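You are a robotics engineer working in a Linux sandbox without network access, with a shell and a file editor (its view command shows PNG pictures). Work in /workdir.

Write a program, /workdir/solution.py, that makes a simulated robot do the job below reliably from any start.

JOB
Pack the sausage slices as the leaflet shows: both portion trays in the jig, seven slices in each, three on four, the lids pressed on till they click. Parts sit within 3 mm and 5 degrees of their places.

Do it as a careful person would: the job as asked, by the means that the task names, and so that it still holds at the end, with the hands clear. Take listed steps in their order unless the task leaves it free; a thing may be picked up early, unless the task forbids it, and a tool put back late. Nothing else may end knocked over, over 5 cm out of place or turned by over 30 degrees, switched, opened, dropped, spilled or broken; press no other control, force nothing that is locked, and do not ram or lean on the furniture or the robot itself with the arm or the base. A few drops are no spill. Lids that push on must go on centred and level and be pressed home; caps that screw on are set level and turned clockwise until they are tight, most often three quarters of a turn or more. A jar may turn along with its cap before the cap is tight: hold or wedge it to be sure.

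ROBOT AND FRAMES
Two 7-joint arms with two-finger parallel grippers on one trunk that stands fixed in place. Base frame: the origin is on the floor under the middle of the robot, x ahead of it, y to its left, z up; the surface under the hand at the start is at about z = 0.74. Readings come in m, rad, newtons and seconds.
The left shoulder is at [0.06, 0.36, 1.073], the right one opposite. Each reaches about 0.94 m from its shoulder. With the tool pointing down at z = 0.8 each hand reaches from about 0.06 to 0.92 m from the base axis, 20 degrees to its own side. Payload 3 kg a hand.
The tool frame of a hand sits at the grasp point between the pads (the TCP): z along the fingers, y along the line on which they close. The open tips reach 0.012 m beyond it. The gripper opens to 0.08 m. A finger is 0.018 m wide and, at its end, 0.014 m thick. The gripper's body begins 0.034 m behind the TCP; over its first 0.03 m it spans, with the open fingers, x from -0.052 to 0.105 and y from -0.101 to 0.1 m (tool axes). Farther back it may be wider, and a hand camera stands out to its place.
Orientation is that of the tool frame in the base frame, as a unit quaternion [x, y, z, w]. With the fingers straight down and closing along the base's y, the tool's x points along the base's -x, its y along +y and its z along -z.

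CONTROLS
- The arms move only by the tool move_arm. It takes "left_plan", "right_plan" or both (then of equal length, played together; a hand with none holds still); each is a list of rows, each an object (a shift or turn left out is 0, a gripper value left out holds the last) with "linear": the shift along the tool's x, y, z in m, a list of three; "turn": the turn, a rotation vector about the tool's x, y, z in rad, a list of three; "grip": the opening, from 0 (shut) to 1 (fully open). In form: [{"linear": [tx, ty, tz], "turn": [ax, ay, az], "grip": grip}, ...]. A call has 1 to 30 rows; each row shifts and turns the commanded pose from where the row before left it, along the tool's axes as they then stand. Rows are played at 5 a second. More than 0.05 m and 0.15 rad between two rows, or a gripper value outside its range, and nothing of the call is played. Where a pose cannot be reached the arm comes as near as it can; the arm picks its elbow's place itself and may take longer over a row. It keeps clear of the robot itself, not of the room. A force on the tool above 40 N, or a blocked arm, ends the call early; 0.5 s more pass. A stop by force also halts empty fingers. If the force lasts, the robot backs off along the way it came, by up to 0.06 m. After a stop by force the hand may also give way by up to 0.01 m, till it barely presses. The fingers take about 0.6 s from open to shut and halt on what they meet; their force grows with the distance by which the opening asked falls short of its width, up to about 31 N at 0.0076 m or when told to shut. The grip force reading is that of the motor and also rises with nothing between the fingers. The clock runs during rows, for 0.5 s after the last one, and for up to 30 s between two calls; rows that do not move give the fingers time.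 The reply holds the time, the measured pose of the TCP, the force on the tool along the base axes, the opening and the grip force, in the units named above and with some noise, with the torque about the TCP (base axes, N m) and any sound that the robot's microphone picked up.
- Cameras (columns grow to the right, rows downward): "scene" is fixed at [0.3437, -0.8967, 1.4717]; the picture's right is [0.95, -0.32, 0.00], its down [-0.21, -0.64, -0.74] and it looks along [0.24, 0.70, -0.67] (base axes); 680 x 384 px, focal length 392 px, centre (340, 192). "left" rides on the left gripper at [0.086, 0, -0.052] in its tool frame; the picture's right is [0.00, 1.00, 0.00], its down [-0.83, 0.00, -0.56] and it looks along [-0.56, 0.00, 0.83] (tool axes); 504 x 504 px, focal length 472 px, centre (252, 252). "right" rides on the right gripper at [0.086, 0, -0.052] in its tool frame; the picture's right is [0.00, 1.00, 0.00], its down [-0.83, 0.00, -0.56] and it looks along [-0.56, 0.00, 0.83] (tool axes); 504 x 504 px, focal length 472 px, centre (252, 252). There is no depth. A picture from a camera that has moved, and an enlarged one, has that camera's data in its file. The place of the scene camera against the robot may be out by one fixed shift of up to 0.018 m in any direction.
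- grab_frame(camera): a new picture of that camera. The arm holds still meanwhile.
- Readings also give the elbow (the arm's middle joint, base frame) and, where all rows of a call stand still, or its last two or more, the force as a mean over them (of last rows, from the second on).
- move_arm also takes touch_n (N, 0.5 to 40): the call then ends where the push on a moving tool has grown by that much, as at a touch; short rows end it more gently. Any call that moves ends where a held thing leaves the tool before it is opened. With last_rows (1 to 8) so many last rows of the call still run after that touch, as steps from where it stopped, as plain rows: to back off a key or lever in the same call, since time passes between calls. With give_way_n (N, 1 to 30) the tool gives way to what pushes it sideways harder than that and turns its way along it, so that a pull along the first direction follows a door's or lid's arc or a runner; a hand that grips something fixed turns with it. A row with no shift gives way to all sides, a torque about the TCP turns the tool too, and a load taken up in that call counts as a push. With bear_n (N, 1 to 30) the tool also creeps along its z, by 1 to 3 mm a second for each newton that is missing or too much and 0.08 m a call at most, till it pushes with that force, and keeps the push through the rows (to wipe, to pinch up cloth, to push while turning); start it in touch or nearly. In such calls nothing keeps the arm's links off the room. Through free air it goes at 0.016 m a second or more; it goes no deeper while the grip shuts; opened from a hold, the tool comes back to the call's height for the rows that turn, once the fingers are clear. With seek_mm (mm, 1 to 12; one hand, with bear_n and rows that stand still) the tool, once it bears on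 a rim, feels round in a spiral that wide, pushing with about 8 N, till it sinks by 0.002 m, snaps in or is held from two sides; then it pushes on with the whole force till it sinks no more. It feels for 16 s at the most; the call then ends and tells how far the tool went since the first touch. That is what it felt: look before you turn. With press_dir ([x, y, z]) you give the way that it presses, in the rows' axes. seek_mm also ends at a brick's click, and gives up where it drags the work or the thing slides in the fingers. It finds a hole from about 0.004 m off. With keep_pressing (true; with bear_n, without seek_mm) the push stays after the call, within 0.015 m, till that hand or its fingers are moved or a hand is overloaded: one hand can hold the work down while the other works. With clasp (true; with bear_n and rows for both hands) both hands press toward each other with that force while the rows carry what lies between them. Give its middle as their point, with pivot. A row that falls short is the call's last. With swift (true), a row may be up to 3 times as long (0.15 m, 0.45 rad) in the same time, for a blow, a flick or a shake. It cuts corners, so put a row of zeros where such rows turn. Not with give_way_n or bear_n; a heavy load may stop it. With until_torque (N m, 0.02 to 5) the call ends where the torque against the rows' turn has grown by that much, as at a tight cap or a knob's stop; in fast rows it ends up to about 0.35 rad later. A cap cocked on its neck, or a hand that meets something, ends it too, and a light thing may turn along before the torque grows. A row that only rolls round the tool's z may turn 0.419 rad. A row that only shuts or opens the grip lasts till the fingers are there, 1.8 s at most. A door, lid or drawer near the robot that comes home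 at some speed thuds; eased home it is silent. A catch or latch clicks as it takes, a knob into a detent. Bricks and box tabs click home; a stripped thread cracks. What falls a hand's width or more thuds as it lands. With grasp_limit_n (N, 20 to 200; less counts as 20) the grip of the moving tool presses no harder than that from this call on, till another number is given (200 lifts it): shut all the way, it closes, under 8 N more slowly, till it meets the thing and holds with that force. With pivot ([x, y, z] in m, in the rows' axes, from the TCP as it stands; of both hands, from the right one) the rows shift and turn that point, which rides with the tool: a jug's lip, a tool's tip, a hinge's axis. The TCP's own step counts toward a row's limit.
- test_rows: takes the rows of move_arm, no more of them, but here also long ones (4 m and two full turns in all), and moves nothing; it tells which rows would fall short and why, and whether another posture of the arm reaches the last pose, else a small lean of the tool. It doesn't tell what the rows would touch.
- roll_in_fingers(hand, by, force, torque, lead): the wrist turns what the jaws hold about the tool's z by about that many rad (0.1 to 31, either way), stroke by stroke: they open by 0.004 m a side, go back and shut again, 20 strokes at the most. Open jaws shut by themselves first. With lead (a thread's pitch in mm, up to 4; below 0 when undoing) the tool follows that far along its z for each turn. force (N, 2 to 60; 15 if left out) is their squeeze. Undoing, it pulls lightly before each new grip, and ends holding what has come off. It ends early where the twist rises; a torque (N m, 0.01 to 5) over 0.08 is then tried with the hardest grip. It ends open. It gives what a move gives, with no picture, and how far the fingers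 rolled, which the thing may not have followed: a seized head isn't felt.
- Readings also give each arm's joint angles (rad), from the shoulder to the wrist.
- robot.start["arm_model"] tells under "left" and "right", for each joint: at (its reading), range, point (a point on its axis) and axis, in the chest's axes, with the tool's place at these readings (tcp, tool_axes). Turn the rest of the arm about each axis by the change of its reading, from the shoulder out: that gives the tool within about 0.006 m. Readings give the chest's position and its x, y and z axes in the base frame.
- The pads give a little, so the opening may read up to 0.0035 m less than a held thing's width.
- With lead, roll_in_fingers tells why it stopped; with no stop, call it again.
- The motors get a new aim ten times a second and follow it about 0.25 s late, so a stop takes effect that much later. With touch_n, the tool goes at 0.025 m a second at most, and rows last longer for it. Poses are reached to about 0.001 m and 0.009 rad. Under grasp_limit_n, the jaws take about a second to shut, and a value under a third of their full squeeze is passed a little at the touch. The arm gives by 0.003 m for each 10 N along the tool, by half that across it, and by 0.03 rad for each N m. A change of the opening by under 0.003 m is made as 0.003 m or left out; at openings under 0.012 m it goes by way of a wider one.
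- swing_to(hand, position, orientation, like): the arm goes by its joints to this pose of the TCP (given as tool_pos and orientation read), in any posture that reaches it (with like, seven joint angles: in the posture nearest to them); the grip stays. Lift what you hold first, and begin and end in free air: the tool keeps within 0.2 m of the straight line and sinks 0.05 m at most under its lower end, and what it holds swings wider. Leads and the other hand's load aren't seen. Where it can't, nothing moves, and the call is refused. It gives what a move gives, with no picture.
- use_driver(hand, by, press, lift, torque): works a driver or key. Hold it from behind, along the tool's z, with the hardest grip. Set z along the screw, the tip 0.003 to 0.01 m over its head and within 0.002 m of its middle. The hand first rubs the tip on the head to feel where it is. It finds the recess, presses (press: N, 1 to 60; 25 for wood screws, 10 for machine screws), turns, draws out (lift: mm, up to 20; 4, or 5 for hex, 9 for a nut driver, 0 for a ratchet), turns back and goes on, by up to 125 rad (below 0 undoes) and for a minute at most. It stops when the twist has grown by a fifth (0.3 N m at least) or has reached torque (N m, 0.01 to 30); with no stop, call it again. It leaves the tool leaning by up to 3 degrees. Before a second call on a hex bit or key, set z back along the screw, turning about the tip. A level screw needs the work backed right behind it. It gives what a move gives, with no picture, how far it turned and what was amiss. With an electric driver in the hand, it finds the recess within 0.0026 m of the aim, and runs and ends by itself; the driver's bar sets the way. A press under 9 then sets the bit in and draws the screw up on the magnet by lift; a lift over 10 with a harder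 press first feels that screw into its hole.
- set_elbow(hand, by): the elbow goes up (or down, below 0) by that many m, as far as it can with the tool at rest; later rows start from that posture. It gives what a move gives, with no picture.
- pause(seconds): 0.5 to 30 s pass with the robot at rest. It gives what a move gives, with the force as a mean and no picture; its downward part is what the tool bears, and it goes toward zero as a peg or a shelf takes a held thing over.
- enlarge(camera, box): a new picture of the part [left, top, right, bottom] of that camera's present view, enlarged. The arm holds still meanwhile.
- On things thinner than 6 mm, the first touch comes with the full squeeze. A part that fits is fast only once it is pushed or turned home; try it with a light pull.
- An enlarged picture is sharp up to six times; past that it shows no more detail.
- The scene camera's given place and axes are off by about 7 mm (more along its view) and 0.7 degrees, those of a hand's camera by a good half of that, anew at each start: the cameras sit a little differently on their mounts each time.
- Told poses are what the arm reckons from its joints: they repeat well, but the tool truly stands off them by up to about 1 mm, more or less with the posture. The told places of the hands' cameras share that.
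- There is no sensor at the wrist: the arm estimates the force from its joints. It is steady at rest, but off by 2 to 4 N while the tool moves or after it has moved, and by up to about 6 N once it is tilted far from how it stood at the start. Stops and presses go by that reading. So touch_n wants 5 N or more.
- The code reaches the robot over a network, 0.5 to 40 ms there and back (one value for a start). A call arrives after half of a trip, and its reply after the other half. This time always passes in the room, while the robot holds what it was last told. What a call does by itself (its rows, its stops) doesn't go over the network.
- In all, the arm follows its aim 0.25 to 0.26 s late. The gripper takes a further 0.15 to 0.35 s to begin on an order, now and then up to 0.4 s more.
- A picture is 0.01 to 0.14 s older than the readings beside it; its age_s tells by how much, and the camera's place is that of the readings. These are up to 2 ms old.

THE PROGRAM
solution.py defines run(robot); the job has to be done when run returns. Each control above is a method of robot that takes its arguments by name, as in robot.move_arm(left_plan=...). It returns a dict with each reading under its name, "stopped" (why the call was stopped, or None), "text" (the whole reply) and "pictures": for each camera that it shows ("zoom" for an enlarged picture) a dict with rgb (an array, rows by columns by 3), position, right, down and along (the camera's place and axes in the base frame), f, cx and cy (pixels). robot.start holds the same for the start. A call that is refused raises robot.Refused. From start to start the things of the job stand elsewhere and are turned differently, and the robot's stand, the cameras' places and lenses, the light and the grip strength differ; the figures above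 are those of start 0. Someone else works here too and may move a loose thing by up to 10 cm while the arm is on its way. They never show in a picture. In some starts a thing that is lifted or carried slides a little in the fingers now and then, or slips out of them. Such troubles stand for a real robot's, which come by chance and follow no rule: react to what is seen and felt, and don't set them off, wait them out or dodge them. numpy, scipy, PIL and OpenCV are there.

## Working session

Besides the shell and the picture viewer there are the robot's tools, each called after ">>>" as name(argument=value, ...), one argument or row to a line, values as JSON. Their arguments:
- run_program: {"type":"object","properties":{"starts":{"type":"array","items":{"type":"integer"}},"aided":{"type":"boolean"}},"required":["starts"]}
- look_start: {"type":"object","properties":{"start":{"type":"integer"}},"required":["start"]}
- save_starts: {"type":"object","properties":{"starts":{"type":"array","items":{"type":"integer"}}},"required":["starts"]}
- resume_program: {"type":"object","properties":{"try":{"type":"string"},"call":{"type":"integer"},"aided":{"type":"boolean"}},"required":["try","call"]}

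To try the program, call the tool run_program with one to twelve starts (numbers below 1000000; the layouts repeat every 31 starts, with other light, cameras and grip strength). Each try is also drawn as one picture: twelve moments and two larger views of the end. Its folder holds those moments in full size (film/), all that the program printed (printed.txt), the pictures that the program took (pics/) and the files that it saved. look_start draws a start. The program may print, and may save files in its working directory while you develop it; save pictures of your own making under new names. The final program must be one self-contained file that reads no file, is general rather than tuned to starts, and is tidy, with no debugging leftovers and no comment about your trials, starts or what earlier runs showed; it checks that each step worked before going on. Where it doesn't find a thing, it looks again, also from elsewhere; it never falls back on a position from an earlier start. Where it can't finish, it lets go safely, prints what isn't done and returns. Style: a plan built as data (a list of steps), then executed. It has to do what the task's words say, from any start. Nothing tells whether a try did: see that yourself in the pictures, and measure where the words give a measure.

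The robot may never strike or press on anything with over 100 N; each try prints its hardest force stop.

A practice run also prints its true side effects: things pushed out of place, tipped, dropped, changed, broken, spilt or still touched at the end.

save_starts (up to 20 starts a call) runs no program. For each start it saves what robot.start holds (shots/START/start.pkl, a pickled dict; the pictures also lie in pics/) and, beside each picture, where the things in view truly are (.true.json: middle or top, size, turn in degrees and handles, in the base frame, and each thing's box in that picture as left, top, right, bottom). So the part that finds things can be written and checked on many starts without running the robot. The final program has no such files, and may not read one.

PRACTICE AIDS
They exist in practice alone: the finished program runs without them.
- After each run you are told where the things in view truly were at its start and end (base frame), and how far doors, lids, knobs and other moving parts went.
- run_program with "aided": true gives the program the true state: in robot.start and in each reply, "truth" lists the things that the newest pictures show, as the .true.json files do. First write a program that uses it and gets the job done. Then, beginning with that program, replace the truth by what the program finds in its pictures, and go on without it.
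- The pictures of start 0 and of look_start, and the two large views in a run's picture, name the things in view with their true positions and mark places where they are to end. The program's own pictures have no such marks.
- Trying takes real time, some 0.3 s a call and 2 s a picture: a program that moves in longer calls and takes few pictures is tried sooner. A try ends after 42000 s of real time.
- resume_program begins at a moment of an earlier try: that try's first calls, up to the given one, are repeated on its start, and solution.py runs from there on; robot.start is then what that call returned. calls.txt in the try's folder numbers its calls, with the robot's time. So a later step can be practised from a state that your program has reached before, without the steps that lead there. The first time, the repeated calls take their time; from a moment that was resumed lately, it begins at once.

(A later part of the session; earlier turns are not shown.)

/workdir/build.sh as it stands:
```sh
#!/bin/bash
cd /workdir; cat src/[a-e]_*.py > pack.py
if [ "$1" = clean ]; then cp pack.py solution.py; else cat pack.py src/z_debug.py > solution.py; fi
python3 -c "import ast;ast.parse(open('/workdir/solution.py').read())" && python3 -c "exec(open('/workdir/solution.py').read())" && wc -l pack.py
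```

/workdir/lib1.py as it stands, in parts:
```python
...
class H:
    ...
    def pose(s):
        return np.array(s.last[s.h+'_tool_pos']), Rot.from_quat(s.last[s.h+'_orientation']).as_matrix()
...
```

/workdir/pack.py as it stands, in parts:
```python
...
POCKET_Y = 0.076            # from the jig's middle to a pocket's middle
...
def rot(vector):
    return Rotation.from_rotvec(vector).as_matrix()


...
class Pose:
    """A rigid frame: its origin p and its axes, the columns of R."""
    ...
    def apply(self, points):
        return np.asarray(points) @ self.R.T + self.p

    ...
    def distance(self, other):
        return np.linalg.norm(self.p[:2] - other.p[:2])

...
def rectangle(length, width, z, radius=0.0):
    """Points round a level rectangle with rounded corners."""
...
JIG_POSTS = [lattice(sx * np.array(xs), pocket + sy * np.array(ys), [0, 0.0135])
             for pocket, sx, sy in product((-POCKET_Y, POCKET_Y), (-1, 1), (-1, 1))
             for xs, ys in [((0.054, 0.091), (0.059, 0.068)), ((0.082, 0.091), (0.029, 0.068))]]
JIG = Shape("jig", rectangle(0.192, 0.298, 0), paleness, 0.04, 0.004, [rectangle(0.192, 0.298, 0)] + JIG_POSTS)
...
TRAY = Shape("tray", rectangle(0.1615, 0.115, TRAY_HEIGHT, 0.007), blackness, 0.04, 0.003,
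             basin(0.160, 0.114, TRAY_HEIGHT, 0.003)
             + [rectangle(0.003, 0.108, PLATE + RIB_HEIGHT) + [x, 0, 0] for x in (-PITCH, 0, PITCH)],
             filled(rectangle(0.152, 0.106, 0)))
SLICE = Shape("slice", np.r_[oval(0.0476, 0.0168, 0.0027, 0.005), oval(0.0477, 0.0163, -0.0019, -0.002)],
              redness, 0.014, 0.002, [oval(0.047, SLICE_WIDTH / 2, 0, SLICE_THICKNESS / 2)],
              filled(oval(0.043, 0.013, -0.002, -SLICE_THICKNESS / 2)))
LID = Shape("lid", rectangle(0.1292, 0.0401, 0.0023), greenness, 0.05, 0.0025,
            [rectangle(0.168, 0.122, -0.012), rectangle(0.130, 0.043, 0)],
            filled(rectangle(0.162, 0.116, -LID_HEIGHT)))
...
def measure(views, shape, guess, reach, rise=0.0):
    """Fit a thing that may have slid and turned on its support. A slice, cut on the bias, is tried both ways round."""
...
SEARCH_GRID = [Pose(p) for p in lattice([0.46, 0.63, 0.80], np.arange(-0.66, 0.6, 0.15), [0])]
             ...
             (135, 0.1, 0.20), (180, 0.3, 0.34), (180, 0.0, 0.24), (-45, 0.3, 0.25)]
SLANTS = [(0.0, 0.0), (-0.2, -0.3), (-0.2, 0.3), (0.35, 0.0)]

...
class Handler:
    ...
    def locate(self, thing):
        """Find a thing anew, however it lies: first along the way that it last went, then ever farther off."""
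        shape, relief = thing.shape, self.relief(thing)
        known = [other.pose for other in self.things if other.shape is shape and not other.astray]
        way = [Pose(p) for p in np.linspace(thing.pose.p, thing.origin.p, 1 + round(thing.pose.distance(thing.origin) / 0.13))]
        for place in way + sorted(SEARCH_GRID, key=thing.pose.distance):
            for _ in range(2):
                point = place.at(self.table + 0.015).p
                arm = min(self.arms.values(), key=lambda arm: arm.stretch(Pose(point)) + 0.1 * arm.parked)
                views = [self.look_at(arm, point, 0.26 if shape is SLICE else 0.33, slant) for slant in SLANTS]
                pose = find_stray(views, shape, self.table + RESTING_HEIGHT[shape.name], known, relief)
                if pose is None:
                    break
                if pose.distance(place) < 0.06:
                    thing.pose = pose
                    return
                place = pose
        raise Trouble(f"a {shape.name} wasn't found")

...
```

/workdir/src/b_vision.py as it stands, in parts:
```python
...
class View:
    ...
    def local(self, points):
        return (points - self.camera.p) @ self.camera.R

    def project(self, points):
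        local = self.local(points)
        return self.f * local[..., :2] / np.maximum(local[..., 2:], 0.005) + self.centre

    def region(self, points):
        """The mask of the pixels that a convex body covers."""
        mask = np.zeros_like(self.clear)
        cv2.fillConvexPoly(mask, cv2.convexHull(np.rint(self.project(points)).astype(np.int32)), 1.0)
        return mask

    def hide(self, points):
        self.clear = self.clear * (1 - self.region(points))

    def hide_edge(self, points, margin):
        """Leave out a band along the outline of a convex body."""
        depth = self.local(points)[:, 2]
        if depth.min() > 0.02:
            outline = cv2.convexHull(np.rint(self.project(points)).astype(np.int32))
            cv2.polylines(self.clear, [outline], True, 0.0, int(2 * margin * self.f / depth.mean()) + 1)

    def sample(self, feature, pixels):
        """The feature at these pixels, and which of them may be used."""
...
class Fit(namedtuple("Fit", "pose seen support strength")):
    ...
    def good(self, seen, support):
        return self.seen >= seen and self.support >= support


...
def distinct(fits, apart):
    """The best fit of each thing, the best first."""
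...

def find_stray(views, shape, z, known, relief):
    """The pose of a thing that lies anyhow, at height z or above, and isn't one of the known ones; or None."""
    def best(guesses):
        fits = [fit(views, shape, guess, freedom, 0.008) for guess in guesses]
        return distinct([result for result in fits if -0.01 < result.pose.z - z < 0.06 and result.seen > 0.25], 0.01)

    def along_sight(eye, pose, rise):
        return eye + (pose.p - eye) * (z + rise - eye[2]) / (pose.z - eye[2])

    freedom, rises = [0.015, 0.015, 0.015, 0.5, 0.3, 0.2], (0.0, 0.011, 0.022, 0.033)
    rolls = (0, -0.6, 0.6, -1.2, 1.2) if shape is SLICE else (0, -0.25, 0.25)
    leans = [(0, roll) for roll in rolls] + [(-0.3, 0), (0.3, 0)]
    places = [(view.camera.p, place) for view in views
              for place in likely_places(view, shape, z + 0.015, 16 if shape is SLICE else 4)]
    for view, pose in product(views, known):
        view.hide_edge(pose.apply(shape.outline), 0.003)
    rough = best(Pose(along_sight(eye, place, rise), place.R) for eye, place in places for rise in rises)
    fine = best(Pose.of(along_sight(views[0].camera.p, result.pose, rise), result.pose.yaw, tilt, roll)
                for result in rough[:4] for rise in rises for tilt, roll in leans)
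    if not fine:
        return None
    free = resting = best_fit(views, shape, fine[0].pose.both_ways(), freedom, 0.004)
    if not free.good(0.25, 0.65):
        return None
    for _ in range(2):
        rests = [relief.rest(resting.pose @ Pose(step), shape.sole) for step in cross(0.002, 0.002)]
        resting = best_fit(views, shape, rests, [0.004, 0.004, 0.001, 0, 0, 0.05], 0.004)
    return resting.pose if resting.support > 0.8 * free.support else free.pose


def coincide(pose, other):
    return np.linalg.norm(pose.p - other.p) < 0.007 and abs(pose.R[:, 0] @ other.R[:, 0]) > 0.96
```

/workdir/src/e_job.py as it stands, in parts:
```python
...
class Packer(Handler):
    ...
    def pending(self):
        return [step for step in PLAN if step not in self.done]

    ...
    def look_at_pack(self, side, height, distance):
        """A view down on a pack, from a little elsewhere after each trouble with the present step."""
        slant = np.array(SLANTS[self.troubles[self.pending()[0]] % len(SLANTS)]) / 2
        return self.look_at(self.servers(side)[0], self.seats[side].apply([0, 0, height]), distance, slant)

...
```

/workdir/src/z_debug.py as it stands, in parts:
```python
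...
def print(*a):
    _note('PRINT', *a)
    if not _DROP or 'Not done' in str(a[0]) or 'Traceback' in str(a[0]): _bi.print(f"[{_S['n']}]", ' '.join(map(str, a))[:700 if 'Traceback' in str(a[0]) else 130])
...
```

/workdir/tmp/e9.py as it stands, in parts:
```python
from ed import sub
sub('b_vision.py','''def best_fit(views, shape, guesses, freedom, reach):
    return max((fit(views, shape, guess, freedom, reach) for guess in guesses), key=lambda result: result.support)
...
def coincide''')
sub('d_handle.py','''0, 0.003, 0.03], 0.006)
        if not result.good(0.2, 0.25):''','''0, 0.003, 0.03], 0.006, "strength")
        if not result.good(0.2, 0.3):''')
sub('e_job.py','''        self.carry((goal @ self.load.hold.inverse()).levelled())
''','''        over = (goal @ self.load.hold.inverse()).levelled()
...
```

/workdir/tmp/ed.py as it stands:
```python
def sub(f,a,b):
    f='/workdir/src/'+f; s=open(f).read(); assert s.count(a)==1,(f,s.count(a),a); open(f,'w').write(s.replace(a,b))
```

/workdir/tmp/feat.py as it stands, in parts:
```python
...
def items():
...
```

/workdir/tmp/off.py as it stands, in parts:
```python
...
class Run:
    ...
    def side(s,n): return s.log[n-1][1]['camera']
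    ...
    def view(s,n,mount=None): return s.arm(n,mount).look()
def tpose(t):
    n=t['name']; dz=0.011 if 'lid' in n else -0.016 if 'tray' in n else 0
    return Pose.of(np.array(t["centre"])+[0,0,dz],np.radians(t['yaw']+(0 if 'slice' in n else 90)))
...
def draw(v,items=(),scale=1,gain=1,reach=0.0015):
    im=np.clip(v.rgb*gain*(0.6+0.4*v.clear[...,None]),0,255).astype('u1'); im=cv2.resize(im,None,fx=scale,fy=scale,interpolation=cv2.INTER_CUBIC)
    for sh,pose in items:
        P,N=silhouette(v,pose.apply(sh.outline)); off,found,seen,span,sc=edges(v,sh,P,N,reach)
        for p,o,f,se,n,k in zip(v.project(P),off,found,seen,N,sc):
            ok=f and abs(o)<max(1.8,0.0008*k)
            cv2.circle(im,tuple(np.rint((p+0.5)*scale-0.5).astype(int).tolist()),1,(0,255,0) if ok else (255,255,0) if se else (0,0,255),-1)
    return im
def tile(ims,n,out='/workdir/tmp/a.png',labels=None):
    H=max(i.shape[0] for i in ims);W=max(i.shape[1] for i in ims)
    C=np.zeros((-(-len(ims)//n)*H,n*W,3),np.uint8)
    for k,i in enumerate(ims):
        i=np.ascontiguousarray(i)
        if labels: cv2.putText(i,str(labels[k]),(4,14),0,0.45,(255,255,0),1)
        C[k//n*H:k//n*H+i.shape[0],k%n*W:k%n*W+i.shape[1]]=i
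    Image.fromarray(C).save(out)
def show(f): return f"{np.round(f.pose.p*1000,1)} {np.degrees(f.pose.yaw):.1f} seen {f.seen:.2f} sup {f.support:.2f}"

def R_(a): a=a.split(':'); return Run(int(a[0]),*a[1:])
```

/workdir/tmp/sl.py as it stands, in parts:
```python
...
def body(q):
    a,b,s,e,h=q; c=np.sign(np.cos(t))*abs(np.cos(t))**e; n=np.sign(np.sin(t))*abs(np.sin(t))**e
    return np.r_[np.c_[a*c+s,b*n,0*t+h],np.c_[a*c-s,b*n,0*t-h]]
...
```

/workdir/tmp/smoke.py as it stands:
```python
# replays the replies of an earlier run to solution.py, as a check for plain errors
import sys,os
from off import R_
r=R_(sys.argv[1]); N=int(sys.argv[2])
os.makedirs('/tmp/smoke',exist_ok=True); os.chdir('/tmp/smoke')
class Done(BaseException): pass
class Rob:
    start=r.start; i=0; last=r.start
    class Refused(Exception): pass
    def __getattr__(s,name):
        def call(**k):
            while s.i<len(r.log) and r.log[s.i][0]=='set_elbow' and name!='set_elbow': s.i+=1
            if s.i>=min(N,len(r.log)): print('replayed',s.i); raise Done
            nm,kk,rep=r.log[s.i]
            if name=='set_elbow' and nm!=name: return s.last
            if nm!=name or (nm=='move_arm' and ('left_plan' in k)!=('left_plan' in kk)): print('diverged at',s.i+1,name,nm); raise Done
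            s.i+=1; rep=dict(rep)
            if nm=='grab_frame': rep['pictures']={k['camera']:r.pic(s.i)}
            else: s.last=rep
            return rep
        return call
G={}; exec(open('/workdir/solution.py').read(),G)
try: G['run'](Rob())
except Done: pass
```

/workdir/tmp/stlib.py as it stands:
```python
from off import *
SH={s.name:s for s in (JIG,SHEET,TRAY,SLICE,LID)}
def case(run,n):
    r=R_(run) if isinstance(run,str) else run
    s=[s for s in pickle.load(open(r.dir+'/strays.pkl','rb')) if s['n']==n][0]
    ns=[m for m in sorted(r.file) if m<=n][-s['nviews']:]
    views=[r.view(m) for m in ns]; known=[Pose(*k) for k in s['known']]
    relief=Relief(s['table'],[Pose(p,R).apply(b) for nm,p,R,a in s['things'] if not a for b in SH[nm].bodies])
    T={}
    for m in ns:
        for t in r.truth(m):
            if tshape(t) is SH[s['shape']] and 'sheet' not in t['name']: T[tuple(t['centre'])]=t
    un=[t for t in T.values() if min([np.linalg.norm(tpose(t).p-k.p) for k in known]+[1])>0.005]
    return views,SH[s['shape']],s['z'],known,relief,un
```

```bash
cd /workdir/tmp && ps aux | grep 'python3 st4' | head -3; kill -- -$(cat /tmp/bash_jobs.1000/37801a0b82d3/pid); cat > st5.py <<'EOF'
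from off import *
O=[o for i in (0,1) for o in pickle.load(open(f'st4_{i}.pkl','rb'))]
D={}
for o in O: D.setdefault((o['shape'],o['run'],o['n']),{})[o['hide']]=o
print(len(D))
def judge(o):
    if not o['fine']: return (0,0,None)
    p,R,seen,sup=o['fine'][0]; sh=dict(slice=SLICE,tray=TRAY,lid=LID)[o['shape']]
    mid=Pose(p,R).apply([0,0,dict(tray=0.016,lid=-0.011).get(o['shape'],0)])
    e=min([np.linalg.norm(np.array(t['centre'])-mid) for t in o['un']]+[9])
    return seen,sup,e,Pose(p,R).apply(sh.sole)[:,2].min()-o['table']
rows=[]
for k,d in sorted(D.items()):
    a,b=judge(d[1]),judge(d[0]); rows.append((k,a,b,d))
for shape in ('slice','tray'):
  for h,name in ((1,'hide'),(2,'open')):
    R=[r for r in rows if r[0][0]==shape and r[h][2] is not None]
    T=sorted(r[h][1] for r in R if r[h][2]<0.006); F=sorted((round(r[h][1],2),round(r[h][0],2),round(r[h][2]*1000),round(r[h][3]*1000),r[0][1:]) for r in R if r[h][2]>=0.006)
    print(shape,name,'true',len(T),np.round(T[:10],2),'false',len(F)); print('   ',[tuple(float(x) if not isinstance(x,tuple) else x for x in f) for f in F[-10:]])
print('differ:')
for k,a,b,d in rows:
    if k[0]=='lid':
        if (a[1]>.65)!=(b[1]>.65): print(k,np.round(a,3),np.round(b,3))
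        continue
    ok=lambda x:x[2] is not None and x[2]<0.006 and x[1]>=0.65
    if ok(a)!=ok(b): print(k,np.round(a,3),np.round(b,3))
print('lids',sorted((round(float(r[1][1]),2),round(float(r[1][3])*1000)) for r in rows if r[0][0]=='lid' and r[1][2]))
EOF
python3 st5.py
```

```text
agent     9340  0.0  0.0   4320  2668 ?        S    04:05   0:00 grep python3 st4
257
slice hide true 142 [0.7  0.71 0.71 0.72 0.73 0.78 0.79 0.8  0.81 0.81] false 18
    [(0.44, 0.72, 120.0, 5.0, ('21:6', 765)), (0.48, 0.73, 131.0, 8.0, ('21:6', 773)), (0.48, 0.81, 86.0, 3.0, ('29:17', 598)), (0.5, 0.54, 57.0, 3.0, ('20:6', 613)), (0.6, 0.25, 150.0, -4.0, ('29:17', 632)), (0.6, 0.26, 26.0, 17.0, ('20:6', 581)), (0.61, 0.36, 88.0, 1.0, ('29:17', 607)), (0.64, 0.34, 375.0, 27.0, ('21:6', 838)), (0.81, 0.3, 7.0, 16.0, ('20:6', 605)), (0.9, 1.0, 7.0, -2.0, ('25:6', 579))]
slice open true 148 [0.66 0.67 0.69 0.7  0.7  0.7  0.71 0.73 0.74 0.75] false 12
    [(0.42, 0.8, 131.0, 8.0, ('21:6', 773)), (0.53, 0.95, 154.0, 3.0, ('21:6', 797)), (0.56, 0.46, 168.0, -1.0, ('21:6', 789)), (0.59, 0.37, 88.0, 1.0, ('29:17', 607)), (0.62, 1.0, 94.0, 11.0, ('20:6', 597)), (0.63, 0.3, 142.0, 24.0, ('21:6', 781)), (0.64, 0.34, 375.0, 27.0, ('21:6', 838)), (0.73, 0.26, 169.0, 19.0, ('21:6', 757)), (0.74, 0.54, 7.0, 16.0, ('20:6', 605)), (0.9, 1.0, 7.0, -2.0, ('25:6', 579))]
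tray hide true 40 [0.71 0.73 0.75 0.75 0.76 0.76 0.76 0.76 0.77 0.77] false 14
    [(0.46, 0.42, 302.0, 18.0, ('21:5', 93)), (0.46, 0.97, 428.0, -19.0, ('21:5', 110)), (0.48, 0.47, 505.0, 2.0, ('21:5', 102)), (0.55, 1.0, 396.0, -21.0, ('29:19', 148)), (0.6, 0.56, 630.0, -10.0, ('29:19', 131)), (0.61, 0.42, 413.0, 14.0, ('21:5', 85)), (0.63, 0.56, 705.0, -20.0, ('29:19', 208)), (0.63, 0.63, 371.0, -16.0, ('29:19', 165)), (0.64, 0.52, 311.0, -27.0, ('29:19', 157)), (0.71, 0.49, 306.0, -27.0, ('29:19', 225))]
tray open true 40 [0.71 0.73 0.75 0.75 0.76 0.76 0.76 0.76 0.77 0.77] false 14
    [(0.46, 0.97, 428.0, -19.0, ('21:5', 110)), (0.49, 1.0, 297.0, 1.0, ('29:19', 139)), (0.55, 1.0, 396.0, -21.0, ('29:19', 148)), (0.58, 0.61, 465.0, -3.0, ('29:19', 157)), (0.6, 0.5, 545.0, -4.0, ('21:5', 102)), (0.6, 0.56, 630.0, -10.0, ('29:19', 131)), (0.61, 0.42, 413.0, 14.0, ('21:5', 85)), (0.63, 0.56, 705.0, -20.0, ('29:19', 208)), (0.63, 0.63, 371.0, -16.0, ('29:19', 165)), (0.7, 0.5, 306.0, -27.0, ('29:19', 225))]
differ:
('slice', '20:6', 581) [0.262 0.596 0.026 0.017] [0.311 0.87  0.002 0.017]
('slice', '20:6', 613) [0.539 0.498 0.057 0.003] [0.408 0.832 0.003 0.014]
('slice', '29:17', 589) [0.667 0.431 0.09  0.004] [1.    0.802 0.001 0.028]
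('slice', '29:17', 598) [0.809 0.478 0.086 0.003] [0.897 0.835 0.002 0.028]
('slice', '29:17', 624) [0.873 0.433 0.087 0.004] [0.975 0.746 0.001 0.029]
('slice', '29:17', 632) [ 0.252  0.6    0.15  -0.004] [0.542 0.801 0.003 0.025]
lids [(0.81, -6), (0.86, -5), (0.86, -4), (0.87, -3), (0.88, -4), (0.89, -6), (0.89, -4), (0.89, -3), (0.92, -5), (0.92, -1), (0.92, 26), (0.93, -3), (0.93, 26), (0.94, -4), (0.95, -4), (0.95, -2), (0.95, -2), (0.95, 22), (0.96, -6), (0.96, -4), (0.97, -4), (0.97, -4), (0.97, -4), (0.97, -4), (0.97, -3), (0.97, -3), (0.97, -2), (0.97, 27), (0.98, -4), (0.98, -3), (0.98, -1), (0.98, 21), (0.98, 25), (0.99, -3), (0.99, -3), (0.99, -3), (0.99, -3), (0.99, -2), (0.99, -2), (0.99, 24), (0.99, 29), (0.99, 30), (1.0, 25)]
```

```bash
cd /workdir/tmp && cat > e1.py <<'EOF'
from ed import sub
f='b_vision.py'
sub(f,'''    def hide_edge(self, points, margin):
        """Leave out a band along the outline of a convex body."""
        depth = self.local(points)[:, 2]
        if depth.min() > 0.02:
            outline = cv2.convexHull(np.rint(self.project(points)).astype(np.int32))
            cv2.polylines(self.clear, [outline], True, 0.0, int(2 * margin * self.f / depth.mean()) + 1)

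''','')
sub(f,'''    def region(self, points):
        """The mask of the pixels that a convex body covers."""
        mask = np.zeros_like(self.clear)
        cv2.fillConvexPoly(mask, cv2.convexHull(np.rint(self.project(points)).astype(np.int32)), 1.0)
        return mask

    def hide(self, points):
        self.clear = self.clear * (1 - self.region(points))
''','''    def hide(self, points):
        """Leave out the pixels that a convex body covers."""
        cv2.fillConvexPoly(self.clear, cv2.convexHull(np.rint(self.project(points)).astype(np.int32)), 0.0)
''')
sub(f,'''        return distinct([result for result in fits if -0.01 < result.pose.z - z < 0.06 and result.seen > 0.25], 0.01)
''','''        return distinct([result for result in fits if -0.01 < result.pose.z - z < 0.06 and result.seen > 0.25
                         and not any(coincide(result.pose, pose) for pose in known)], 0.01)
''')
sub(f,'''    for view, pose in product(views, known):
        view.hide_edge(pose.apply(shape.outline), 0.003)
''','')
sub(f,'''    if not free.good(0.25, 0.65):
''','''    if not free.good(0.25, 0.63) or free.pose.apply(shape.sole)[:, 2].min() < relief.heights.min() - 0.009:
''')
sub(f,'''

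def coincide(pose, other):
    return np.linalg.norm(pose.p - other.p) < 0.007 and abs(pose.R[:, 0] @ other.R[:, 0]) > 0.96
''','')
sub(f,'''def find_stray(''','''def coincide(pose, other):
    return np.linalg.norm(pose.p - other.p) < 0.007 and abs(pose.R[:, 0] @ other.R[:, 0]) > 0.96


def find_stray(''')
EOF
python3 e1.py; cd ..; grep -n 'region(' src/*.py; ./build.sh; cd tmp; cat > st6.py <<'EOF'
from stlib import *
O=[o for i in (0,1) for o in pickle.load(open(f'st4_{i}.pkl','rb')) if not o['hide'] and o['fine'] and o['shape']=='slice']
O=sorted([o for o in O if 0.55<o['fine'][0][3]<0.80],key=lambda o:o['fine'][0][3])[int(sys.argv[1])::2]
for o in O:
    views,shape,z,known,relief,un=case(o['run'],o['n'])
    p=find_stray(views,shape,z,known,relief)
    tr=p and min(un,key=lambda t:np.linalg.norm(tpose(t).p-p.p),default=None)
    print(o['run'],o['n'],round(o['fine'][0][2],2),round(o['fine'][0][3],2),None if p is None else 'FALSE' if tr is None else (np.round((p.p-tpose(tr).p)*1000,1),round(np.degrees(p.lean)),tr['tilt']),flush=True)
EOF
export OMP_NUM_THREADS=1; python3 st6.py 0 > o0.txt & python3 st6.py 1 > o1.txt; wait; cat o0.txt o1.txt | sort -k4
```

```text
1351 pack.py
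21:6 789 0.46 0.56 (array([ 72.7, 152.6,  -3.8]), 20, 0)
29:17 607 0.37 0.59 None
20:6 597 1.0 0.62 None
21:6 781 0.3 0.63 (array([ -7.7, 141.4,   9.9]), 16, 0)
21:6 838 0.34 0.64 (array([371.,  14.,  20.]), 49, 0)
29:18 255 1.0 0.66 (array([ 0.3,  2.4, -0.4]), 23, 21)
29:18 263 1.0 0.67 (array([-0.7,  2.5, -0.1]), 24, 21)
28:12 840 1.0 0.69 (array([ 0.2,  0.7, -1.3]), 0, 0)
29:18 515 1.0 0.7 (array([ 0.5,  1.5, -0.9]), 13, 13)
26:11 306 1.0 0.7 (array([ 0.5,  2.6, -0.8]), 0, 0)
21:6 588 1.0 0.7 (array([-0.8, -1.3, -1.4]), 17, 15)
26:12 718 1.0 0.71 (array([-0.3,  1. , -1.2]), 0, 0)
21:6 757 0.26 0.73 (array([ 71.8, 152.6,   2.7]), 14, 0)
24:6 239 1.0 0.73 (array([-1.2, -0.7, -0.9]), 0, 0)
20:6 605 0.54 0.74 (array([-0. , -1.7,  0.2]), 0, 0)
25:11 379 1.0 0.74 (array([-0.2,  2.1, -2. ]), 17, 15)
29:17 624 0.98 0.75 (array([-0.7, -0.3, -0.5]), 6, 5)
25:6 273 1.0 0.76 (array([-0.8, -0.3, -1. ]), 0, 0)
24:8 457 1.0 0.77 (array([ 0.5, -0.3, -0.3]), 21, 18)
26:14 484 1.0 0.8 (array([-0.1,  0.8,  0.6]), 8, 8)
```

```bash
cd /workdir/tmp && cat > e1.py <<'EOF'
from ed import sub
f='d_handle.py'
sub(f,'''        way = [Pose(p) for p in np.linspace(thing.pose.p, thing.origin.p, 1 + round(thing.pose.distance(thing.origin) / 0.13))]
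        for place in way + sorted(SEARCH_GRID, key=thing.pose.distance):
''','''        way = np.linspace(thing.pose.p, thing.origin.p, 1 + round(thing.pose.distance(thing.origin) / 0.13))
        slants = SLANTS @ rot([0, 0, thing.rescues - 1])[:2, :2]        # from other sides each time
        for place in [*map(Pose, way), *sorted(SEARCH_GRID, key=thing.pose.distance)]:
''')
sub(f,'''0.26 if shape is SLICE else 0.33, slant) for slant in SLANTS]''','''0.26 if shape is SLICE else 0.33, slant) for slant in slants]''')
sub(f,'''SLANTS = [(0.0, 0.0), (-0.2, -0.3), (-0.2, 0.3), (0.35, 0.0)]''','''SLANTS = np.array([(0.0, 0.0), (-0.2, -0.3), (-0.2, 0.3), (0.35, 0.0)])''')
sub('e_job.py','''np.array(SLANTS[self.troubles[self.pending()[0]] % len(SLANTS)]) / 2''','''SLANTS[self.troubles[self.pending()[0]] % len(SLANTS)] / 2''')
EOF
python3 e1.py; cd ..; ./build.sh; python3 -m pyflakes pack.py; cd tmp; sed "s#exec(open('/workdir/solution.py').read(),G)#exec(open('/workdir/solution.py').read(),G); [G['LOOKOUTS'][s].pop(1) for s in ('left','right')]#" smoke.py > smoke2.py; time python3 smoke2.py 29:18 420; tail -5 /tmp/smoke/notes.txt | cut -c1-150
```

```text
1352 pack.py
diverged at 237 move_arm grab_frame
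[ 235]     best_fit slice moved [-0.7, 0.4, 0.0] -1.5 seen 1.00 sup 0.97 ERR [1.2, 0.3, 0.5] -0.3 tilt 0/0
[ 235]     best_fit slice moved [-0.2, 0.8, 0.0] 0.8 seen 1.00 sup 0.98 ERR [0.7, 0.5, 0.5] -0.1 tilt 0/0
[ 235]     best_fit slice moved [-1.1, 0.3, 0.0] -0.5 seen 1.00 sup 0.91 ERR [1.3, 0.1, 0.5] -0.4 tilt 0/0
[ 235] lay_slice  left 0 -1.5
[ 237] real 20 s drops 1
python3.13: No module named pyflakes

real	0m20.920s
user	0m20.961s
sys	0m0.210s
```

>>> run_program(
  starts=[17,19,43,46],
  aided=true,
)

```text
start 17: the program ran to its end; ended at 1430 s after 812 calls; force stops 0; side effects: none; picture: runs/030_start17/film.png
truly, at the start (base frame, m): portion tray middle [0.596, 0.158, 0.756], turned -89.0 degrees; frozen sausage slice middle [0.772, 0.336, 0.749], turned -2.0 degrees; frozen sausage slice middle [0.766, 0.275, 0.749], turned 176.0 degrees; frozen sausage slice middle [0.774, 0.214, 0.749], turned 3.0 degrees; frozen sausage slice middle [0.773, 0.153, 0.749], turned -178.0 degrees; frozen sausage slice middle [0.771, 0.092, 0.749], turned 4.0 degrees; frozen sausage slice middle [0.775, 0.031, 0.749], turned 176.0 degrees; frozen sausage slice middle [0.775, -0.03, 0.749], turned -4.0 degrees; portion tray middle [0.546, -0.35, 0.756], turned -62.0 degrees; frozen sausage slice middle [0.771, -0.128, 0.749], turned 4.0 degrees; frozen sausage slice middle [0.767, -0.189, 0.749], turned -176.0 degrees; frozen sausage slice middle [0.768, -0.25, 0.749], turned -1.0 degrees; frozen sausage slice middle [0.776, -0.311, 0.749], turned 179.0 degrees; frozen sausage slice middle [0.771, -0.372, 0.749], turned -4.0 degrees; frozen sausage slice middle [0.775, -0.433, 0.749], turned -180.0 degrees; frozen sausage slice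 middle [0.769, -0.494, 0.749], turned 2.0 degrees
truly, at the end (base frame, m): portion tray middle [0.581, -0.003, 0.76], turned -90.0 degrees; frozen sausage slice middle [0.619, -0.003, 0.764], turned -89.0 degrees; frozen sausage slice middle [0.523, -0.002, 0.753], turned -90.0 degrees; frozen sausage slice middle [0.639, -0.003, 0.753], turned -91.0 degrees; frozen sausage slice middle [0.562, -0.003, 0.753], turned -90.0 degrees; frozen sausage slice middle [0.6, -0.004, 0.753], turned -90.0 degrees; frozen sausage slice middle [0.543, -0.003, 0.764], turned -88.0 degrees; frozen sausage slice middle [0.581, -0.003, 0.764], turned -91.0 degrees; portion tray middle [0.582, -0.154, 0.76], turned -90.0 degrees; frozen sausage slice middle [0.581, -0.154, 0.764], turned -89.0 degrees; frozen sausage slice middle [0.543, -0.155, 0.764], turned -90.0 degrees; frozen sausage slice middle [0.562, -0.154, 0.753], turned -90.0 degrees; frozen sausage slice middle [0.639, -0.155, 0.753], turned -89.0 degrees; frozen sausage slice middle [0.525, -0.155, 0.753], turned -88.0 degrees; frozen sausage slice middle [0.601, -0.156, 0.753], turned -90.0 degrees; frozen sausage slice middle [0.62, -0.155, 0.764], turned -90.0 degrees

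start 19: the program ran to its end; ended at 1443 s after 834 calls; force stops 0; side effects: none; picture: runs/030_start19/film.png
truly, at the start (base frame, m): portion tray middle [0.399, 0.04, 0.756], turned 169.0 degrees; frozen sausage slice middle [0.774, 0.338, 0.749], turned -1.0 degrees; frozen sausage slice middle [0.769, 0.277, 0.749], turned 177.0 degrees; frozen sausage slice middle [0.778, 0.216, 0.749], turned 4.0 degrees; frozen sausage slice middle [0.777, 0.155, 0.749], turned -177.0 degrees; frozen sausage slice middle [0.776, 0.094, 0.749], turned 4.0 degrees; frozen sausage slice middle [0.782, 0.033, 0.749], turned 177.0 degrees; frozen sausage slice middle [0.782, -0.028, 0.749], turned -3.0 degrees; portion tray middle [0.594, -0.346, 0.756], turned -99.0 degrees; frozen sausage slice middle [0.772, -0.199, 0.749], turned 5.0 degrees; frozen sausage slice middle [0.769, -0.26, 0.749], turned -175.0 degrees; frozen sausage slice middle [0.771, -0.321, 0.749], turned 0.0 degrees; frozen sausage slice middle [0.78, -0.381, 0.749], turned -180.0 degrees; frozen sausage slice middle [0.777, -0.443, 0.749], turned -3.0 degrees; frozen sausage slice middle [0.781, -0.503, 0.749], turned -179.0 degrees; frozen sausage slice middle [0.776, -0.565, 0.749], turned 3.0 degrees
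truly, at the end (base frame, m): portion tray middle [0.582, -0.054, 0.76], turned 90.0 degrees; frozen sausage slice middle [0.544, -0.054, 0.764], turned -90.0 degrees; frozen sausage slice middle [0.524, -0.053, 0.753], turned -90.0 degrees; frozen sausage slice middle [0.639, -0.053, 0.753], turned -90.0 degrees; frozen sausage slice middle [0.563, -0.054, 0.753], turned -91.0 degrees; frozen sausage slice middle [0.601, -0.054, 0.753], turned -90.0 degrees; frozen sausage slice middle [0.62, -0.054, 0.764], turned -90.0 degrees; frozen sausage slice middle [0.582, -0.053, 0.764], turned -90.0 degrees; portion tray middle [0.582, -0.204, 0.76], turned -90.0 degrees; frozen sausage slice middle [0.62, -0.205, 0.764], turned -90.0 degrees; frozen sausage slice middle [0.639, -0.205, 0.753], turned -91.0 degrees; frozen sausage slice middle [0.524, -0.205, 0.753], turned -89.0 degrees; frozen sausage slice middle [0.563, -0.204, 0.753], turned -90.0 degrees; frozen sausage slice middle [0.601, -0.204, 0.753], turned -90.0 degrees; frozen sausage slice middle [0.543, -0.204, 0.764], turned -90.0 degrees; frozen sausage slice middle [0.582, -0.204, 0.764], turned -90.0 degrees

start 43: the program ran to its end; ended at 1683 s after 914 calls; force stops 0; side effects: none; picture: runs/030_start43/film.png
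truly, at the start (base frame, m): portion tray middle [0.567, 0.161, 0.756], turned -87.0 degrees; frozen sausage slice middle [0.772, 0.336, 0.749], turned -2.0 degrees; frozen sausage slice middle [0.766, 0.275, 0.749], turned 176.0 degrees; frozen sausage slice middle [0.774, 0.214, 0.749], turned 3.0 degrees; frozen sausage slice middle [0.773, 0.153, 0.749], turned -178.0 degrees; frozen sausage slice middle [0.771, 0.092, 0.749], turned 4.0 degrees; frozen sausage slice middle [0.775, 0.031, 0.749], turned 176.0 degrees; frozen sausage slice middle [0.775, -0.03, 0.749], turned -4.0 degrees; portion tray middle [0.525, -0.295, 0.756], turned -101.0 degrees; frozen sausage slice middle [0.769, -0.149, 0.749], turned -2.0 degrees; frozen sausage slice middle [0.76, -0.21, 0.749], turned 178.0 degrees; frozen sausage slice middle [0.755, -0.27, 0.749], turned -6.0 degrees; frozen sausage slice middle [0.756, -0.332, 0.749], turned 174.0 degrees; frozen sausage slice middle [0.746, -0.392, 0.749], turned -9.0 degrees; frozen sausage slice middle [0.744, -0.453, 0.749], turned 175.0 degrees; frozen sausage slice middle [0.732, -0.513, 0.749], turned -3.0 degrees
truly, at the end (base frame, m): portion tray middle [0.58, -0.003, 0.76], turned -90.0 degrees; frozen sausage slice middle [0.619, -0.003, 0.764], turned -90.0 degrees; frozen sausage slice middle [0.524, -0.003, 0.753], turned -89.0 degrees; frozen sausage slice middle [0.638, -0.001, 0.753], turned -90.0 degrees; frozen sausage slice middle [0.562, -0.003, 0.753], turned -90.0 degrees; frozen sausage slice middle [0.599, -0.003, 0.753], turned -90.0 degrees; frozen sausage slice middle [0.542, -0.003, 0.764], turned -90.0 degrees; frozen sausage slice middle [0.581, -0.003, 0.764], turned -90.0 degrees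; portion tray middle [0.582, -0.154, 0.76], turned -90.0 degrees; frozen sausage slice middle [0.621, -0.155, 0.764], turned -90.0 degrees; frozen sausage slice middle [0.544, -0.154, 0.764], turned -90.0 degrees; frozen sausage slice middle [0.602, -0.154, 0.753], turned -90.0 degrees; frozen sausage slice middle [0.564, -0.154, 0.753], turned -90.0 degrees; frozen sausage slice middle [0.525, -0.155, 0.753], turned -89.0 degrees; frozen sausage slice middle [0.64, -0.155, 0.753], turned -90.0 degrees; frozen sausage slice middle [0.582, -0.155, 0.764], turned -90.0 degrees

start 46: the program ran to its end; ended at 1523 s after 879 calls; force stops 0; side effects: none; picture: runs/030_start46/film.png
truly, at the start (base frame, m): portion tray middle [0.482, 0.15, 0.756], turned -63.0 degrees; frozen sausage slice middle [0.772, 0.336, 0.749], turned -2.0 degrees; frozen sausage slice middle [0.766, 0.275, 0.749], turned 176.0 degrees; frozen sausage slice middle [0.774, 0.214, 0.749], turned 3.0 degrees; frozen sausage slice middle [0.773, 0.153, 0.749], turned -178.0 degrees; frozen sausage slice middle [0.771, 0.092, 0.749], turned 4.0 degrees; frozen sausage slice middle [0.775, 0.031, 0.749], turned 176.0 degrees; frozen sausage slice middle [0.775, -0.03, 0.749], turned -4.0 degrees; portion tray middle [0.495, -0.325, 0.756], turned -85.0 degrees; frozen sausage slice middle [0.771, -0.128, 0.749], turned 4.0 degrees; frozen sausage slice middle [0.767, -0.189, 0.749], turned -176.0 degrees; frozen sausage slice middle [0.768, -0.25, 0.749], turned -1.0 degrees; frozen sausage slice middle [0.776, -0.311, 0.749], turned 179.0 degrees; frozen sausage slice middle [0.771, -0.372, 0.749], turned -4.0 degrees; frozen sausage slice middle [0.775, -0.433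, 0.749], turned -180.0 degrees; tray lid middle [0.451, 0.37, 0.751], turned 31.0 degrees
truly, at the end (base frame, m): portion tray middle [0.58, -0.003, 0.76], turned -90.0 degrees; frozen sausage slice middle [0.543, -0.002, 0.764], turned -90.0 degrees; frozen sausage slice middle [0.523, -0.001, 0.753], turned -89.0 degrees; frozen sausage slice middle [0.637, -0.003, 0.753], turned -90.0 degrees; frozen sausage slice middle [0.561, -0.003, 0.753], turned -90.0 degrees; frozen sausage slice middle [0.6, -0.003, 0.753], turned -90.0 degrees; frozen sausage slice middle [0.619, -0.002, 0.764], turned -89.0 degrees; frozen sausage slice middle [0.58, -0.002, 0.764], turned -90.0 degrees; portion tray middle [0.581, -0.154, 0.76], turned -90.0 degrees; frozen sausage slice middle [0.581, -0.155, 0.764], turned -90.0 degrees; frozen sausage slice middle [0.542, -0.154, 0.764], turned -90.0 degrees; frozen sausage slice middle [0.638, -0.155, 0.753], turned -90.0 degrees; frozen sausage slice middle [0.561, -0.155, 0.753], turned -90.0 degrees; frozen sausage slice middle [0.524, -0.155, 0.753], turned -90.0 degrees; frozen sausage slice middle [0.599, -0.154, 0.753], turned -90.0 degrees; frozen sausage slice middle [0.619, -0.154, 0.764], turned -90.0 degrees
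```

```bash
cd /workdir; for s in 17 19 43 46; do echo == $s; grep -h 'PRINT\|SWING\|real\|heard\|SHIFT' runs/030_start$s/notes.txt | grep -v 'TEST DROP' | cut -c1-150; echo drags $(grep -c DRAG runs/030_start$s/notes.txt); awk '/centre_pack/{f=1} f' runs/030_start$s/notes.txt | cut -c1-130; done; cd tmp; python3 fin.py 30:17 30:19 30:43 30:46 29:18 29:44
```

```text
== 17
[ 689]     right   ['heard: snap'] [581.5, -153.8, 803.7] [-4.3, -2.4, 18.6] 0.014
[ 785]     left   ['heard: snap'] [581.2, -4.9, 803.6] [-3.1, 3.0, 13.4] 0.0155
[ 789]     SHIFT lid [1.2, -0.4, 0.0]
[ 801]     SHIFT lid [-0.9, 0.6, 0.0]
[ 812] real 1725 s drops 7
drags 9
[ 787] centre_pack  right
[ 789]     measure lid moved [0.2, 0.2, -0.0] -0.4 seen 1.00 sup 0.88 
[ 789]     measure jig moved [1.0, 0.3, -0.0] 0.0 seen 0.16 sup 1.00 
[ 789]     SHIFT lid [1.2, -0.4, 0.0]
[ 791]     grasp right [581.0, -153.0, 794.0] [-0.0, 0.0, 0.0] open 0.062 hold [0.0, -0.0, -2.0]
[ 794]     pinch 0.0435 17.0
[ 799]     measure lid moved [1.1, 0.0, -0.0] 0.2 seen 1.00 sup 0.96 
[ 799]     measure jig moved [0.3, 0.6, -0.0] -0.1 seen 0.23 sup 1.00 
[ 799] centre_pack  left
[ 801]     measure lid moved [-0.1, -0.2, -0.0] -0.0 seen 1.00 sup 0.97 
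[ 801]     measure jig moved [0.1, -0.5, -0.0] -0.0 seen 0.21 sup 1.00 
[ 801]     SHIFT lid [-0.9, 0.6, 0.0]
[ 802]     grasp right [582.0, -3.0, 794.0] [0.0, 0.0, 0.0] open 0.062 hold [0.0, -0.0, -2.0]
[ 806]     pinch 0.0435 17.4
[ 811]     measure lid moved [-1.3, 0.8, -0.0] -0.1 seen 1.00 sup 0.97 
[ 811]     measure jig moved [0.0, -0.4, -0.0] 0.0 seen 0.21 sup 1.00 
[ 812] real 1725 s drops 7
== 19
[ 722]     right   ['heard: snap'] [583.7, -205.9, 804.8] [-4.0, -2.8, 18.2] 0.0138
[ 825]     left   ['heard: snap'] [582.1, -53.5, 803.4] [-4.9, 5.3, 16.9] 0.0139
[ 834] real 1712 s drops 7
drags 7
[ 827] centre_pack  right
[ 831]     measure lid moved [0.1, 0.5, -0.0] -0.2 seen 1.00 sup 1.00 
[ 831]     measure jig moved [0.9, -0.1, -0.0] 0.0 seen 0.19 sup 1.00 
[ 831] centre_pack  left
[ 833]     measure lid moved [0.3, -0.2, -0.0] -0.2 seen 1.00 sup 0.98 
[ 833]     measure jig moved [0.8, -0.6, -0.0] 0.0 seen 0.22 sup 1.00 
[ 834] real 1712 s drops 7
== 43
[ 286] PRINT lay_slice right 0 0.5: the right arm was stopped: stopped in row 3 (right hand): the held thing left the tool; the commanded pose is now 
[ 351] PRINT lay_slice right 0 0.5: the slice isn't between the fingers
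[ 385] PRINT lay_slice right 0 0.5: the slice isn't between the fingers
[ 404] PRINT lay_slice right 0 0.5: the slice isn't between the fingers
[ 846]     right   ['heard: snap'] [582.0, -154.4, 804.1] [-7.1, -1.4, 21.2] 0.0139
[ 886]     left   ['heard: snap'] [582.1, -2.8, 804.0] [-4.4, 4.2, 19.2] 0.0139
[ 892]     SHIFT lid [-1.1, 0.2, -0.0]
[ 903]     SHIFT lid [-1.0, -0.5, -0.0]
[ 914] real 1977 s drops 4
drags 20
[ 888] centre_pack  right
[ 890]     measure lid moved [0.2, 1.2, -0.0] -0.0 seen 1.00 sup 0.96 
[ 890]     measure jig moved [0.7, 0.9, -0.0] 0.0 seen 0.14 sup 1.00 
[ 890] centre_pack  left
[ 892]     measure lid moved [0.0, -0.7, -0.0] -0.4 seen 1.00 sup 0.96 
[ 892]     measure jig moved [0.5, 0.0, -0.0] 0.1 seen 0.06 sup 1.00 
[ 892]     SHIFT lid [-1.1, 0.2, -0.0]
[ 893]     grasp left [582.0, -2.0, 794.0] [-0.0, 0.0, -0.0] open 0.062 hold [0.0, 0.0, -2.0]
[ 898]     pinch 0.0434 18.4
[ 903]     measure lid moved [-0.1, -0.1, -0.0] 0.2 seen 1.00 sup 0.97 
[ 903]     measure jig moved [0.7, -0.2, -0.0] 0.1 seen 0.05 sup 1.00 
[ 903]     SHIFT lid [-1.0, -0.5, -0.0]
[ 904]     grasp left [582.0, -2.0, 794.0] [0.0, 0.0, -0.0] open 0.062 hold [-0.0, 0.0, -2.0]
[ 908]     pinch 0.0434 18.0
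[ 913]     measure lid moved [-0.9, -0.4, -0.0] -0.2 seen 1.00 sup 0.95 
[ 913]     measure jig moved [0.6, 0.0, -0.0] 0.1 seen 0.09 sup 0.99 
[ 914] real 1977 s drops 4
== 46
[ 737]     right   ['heard: snap'] [581.2, -155.5, 803.7] [-5.5, -3.6, 23.1] 0.014
[ 841]     left   ['heard: snap'] [583.6, -2.5, 804.7] [-8.2, 3.8, 22.0] 0.014
[ 845]     SHIFT lid [-0.7, 0.7, -0.0]
[ 857]     SHIFT lid [-1.3, -0.1, -0.0]
[ 869]     SHIFT lid [-0.6, 1.1, -0.0]
[ 879] real 1817 s drops 7
drags 12
[ 843] centre_pack  right
[ 845]     measure lid moved [-0.2, 1.3, -0.0] -0.3 seen 1.00 sup 0.98 
[ 845]     measure jig moved [0.2, 1.3, -0.0] -0.1 seen 0.16 sup 1.00 
[ 845]     SHIFT lid [-0.7, 0.7, -0.0]
[ 847]     grasp right [581.0, -155.0, 794.0] [-0.0, 0.0, 0.0] open 0.062 hold [0.0, -0.0, -2.0]
[ 850]     pinch 0.0435 17.4
[ 855]     measure lid moved [-0.2, 1.1, -0.0] 0.1 seen 1.00 sup 0.95 
[ 855]     measure jig moved [0.6, 0.0, -0.0] -0.1 seen 0.21 sup 1.00 
[ 855] centre_pack  left
[ 857]     measure lid moved [0.4, -0.6, -0.0] -0.1 seen 1.00 sup 0.98 
[ 857]     measure jig moved [1.3, 0.0, 0.0] 0.3 seen 0.04 sup 1.00 
[ 857]     SHIFT lid [-1.3, -0.1, -0.0]
[ 858]     grasp right [582.0, -3.0, 794.0] [-0.0, 0.0, 0.0] open 0.062 hold [0.0, -0.0, -2.0]
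[ 864]     pinch 0.0435 17.3
[ 869]     measure lid moved [-0.3, -1.7, -0.0] 0.0 seen 1.00 sup 0.99 
[ 869]     measure jig moved [1.1, -0.7, -0.0] 0.1 seen 0.06 sup 1.00 
[ 869]     SHIFT lid [-0.6, 1.1, -0.0]
[ 870]     grasp right [581.0, -4.0, 794.0] [0.0, 0.0, 0.0] open 0.062 hold [0.0, -0.0, -2.0]
[ 873]     pinch 0.0435 17.7
[ 878]     measure lid moved [-0.1, -1.1, -0.0] -0.1 seen 1.00 sup 0.96 
[ 878]     measure jig moved [1.3, 0.0, -0.0] 0.2 seen 0.04 sup 1.00 
[ 879] real 1817 s drops 7
30:17 jig est [580.7 -77.9 744. ] 0.12 true None
   tray [ 1.1 -0.1] rel x [ 0.8 -0.5 -0.7 -1.  -0.2 -0.5 -0.7] y [-1. -1.  0.  0. -2. -1. -1.] max rel 2.0 abs 2.3
   tray [ 0.4 -1.1] rel x [-0.2  0.5  0.3  0.  -0.2 -0.5  0.3] y [ 1.  0.  0.  0. -1.  0.  0.] max rel 1.0 abs 2.1
30:19 jig est [ 582.1 -129.1  745.3] -0.08 true None
   tray [0.  1.1] rel x [-0.2 -0.5  0.2  0.  -0.2 -0.5 -0.7] y [-1.  0.  0.  0.  0. -1. -1.] max rel 1.2 abs 1.2
   tray [-0.2 -0.9] rel x [-0.2  0.5  0.2  0.  -0.2 -0.5 -0.7] y [1. 0. 0. 1. 0. 0. 1.] max rel 1.2 abs 1.2
30:43 jig est [581.  -78.3 744.4] 0.18 true None
   tray [0.8 0.3] rel x [0.8 0.5 1.2 0.  0.8 0.5 0.3] y [-1.  0.  0. -1.  0. -1. -1.] max rel 1.3 abs 2.0
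   tray [-0.8 -0.7] rel x [ 1.8  0.5  1.3  1.  -0.2  0.5  0.3] y [0. 0. 0. 0. 0. 0. 2.] max rel 2.0 abs 1.4
30:46 jig est [580.4 -79.2 743.9] 0.11 true None
   tray [0.5 1.1] rel x [ 0.8 -0.5 -0.7  0.  -1.2 -0.5 -0.7] y [-1.  0. -1. -1.  0.  0. -1.] max rel 1.3 abs 1.4
   tray [-0.2  0.2] rel x [ 0.8  1.5  0.3  0.   0.8  0.5 -0.7] y [2. 1. 0. 1. 0. 1. 0.] max rel 2.1 abs 2.2
29:18 jig est [ 631.1 -127.6  744.5] 0.18 true None
   tray [ 0.7 -0.4] rel x [-0.3  0.5  0.2  1.   0.8  0.5 -0.8] y [0. 1. 1. 0. 0. 0. 0.] max rel 1.1 abs 1.7
   tray [ 1.2 -1.4] rel x [-0.3 -0.5 -0.8 -1.  -0.2 -0.5 -0.8] y [0. 1. 0. 1. 1. 1. 1.] max rel 1.4 abs 1.7
29:44 jig est [ 630.9 -128.8  744.3] 0.04 true None
   tray [ 1.  -0.2] rel x [-0.3  0.5 -0.8  1.  -0.2 -0.5  0.2] y [1. 1. 1. 1. 0. 1. 1.] max rel 1.4 abs 2.2
   tray [ 1.1 -0.2] rel x [ 0.7  0.5  0.2  0.  -0.2 -0.5  0.2] y [0. 0. 0. 0. 0. 0. 0.] max rel 0.7 abs 1.9
['portion tray', 'frozen sausage slice']
```

```bash
cd /workdir/tmp && cat > t1.py <<'EOF'
from off import *
ims=[]
for run,n in (('30:46',845),('30:46',857),('30:43',892),('30:17',801)):
    r=R_(run); v=r.view(n); J=r.jig['right']
    for post in JIG_POSTS: v.hide(J.apply(post))
    for sg in (-1,1): v.hide((J@Pose([0,sg*POCKET_Y,0])).apply(np.r_[rectangle(0.16, 0.114, 0), rectangle(0.17, 0.124, 0.036)]))
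    f=measure([v],JIG,J,0.005); print(run,n,r.side(n),show(f),np.round(v.camera.p,3))
    ims.append(draw(v,[(JIG,f.pose)]))
tile(ims,2)
EOF
python3 t1.py
```

```text
30:46 845 left [580.6 -78.  743.9] -0.0 seen 0.14 sup 1.00 [ 0.569 -0.163  1.098]
30:46 857 right [581.6 -80.  743.9] 0.1 seen 0.15 sup 1.00 [ 0.569 -0.     1.093]
30:43 892 left [581.3 -78.2 744.4] -0.0 seen 0.11 sup 1.00 [ 0.577 -0.01   1.091]
30:17 801 right [580.9 -78.4 744. ] 0.0 seen 0.12 sup 1.00 [ 0.569 -0.004  1.095]
```

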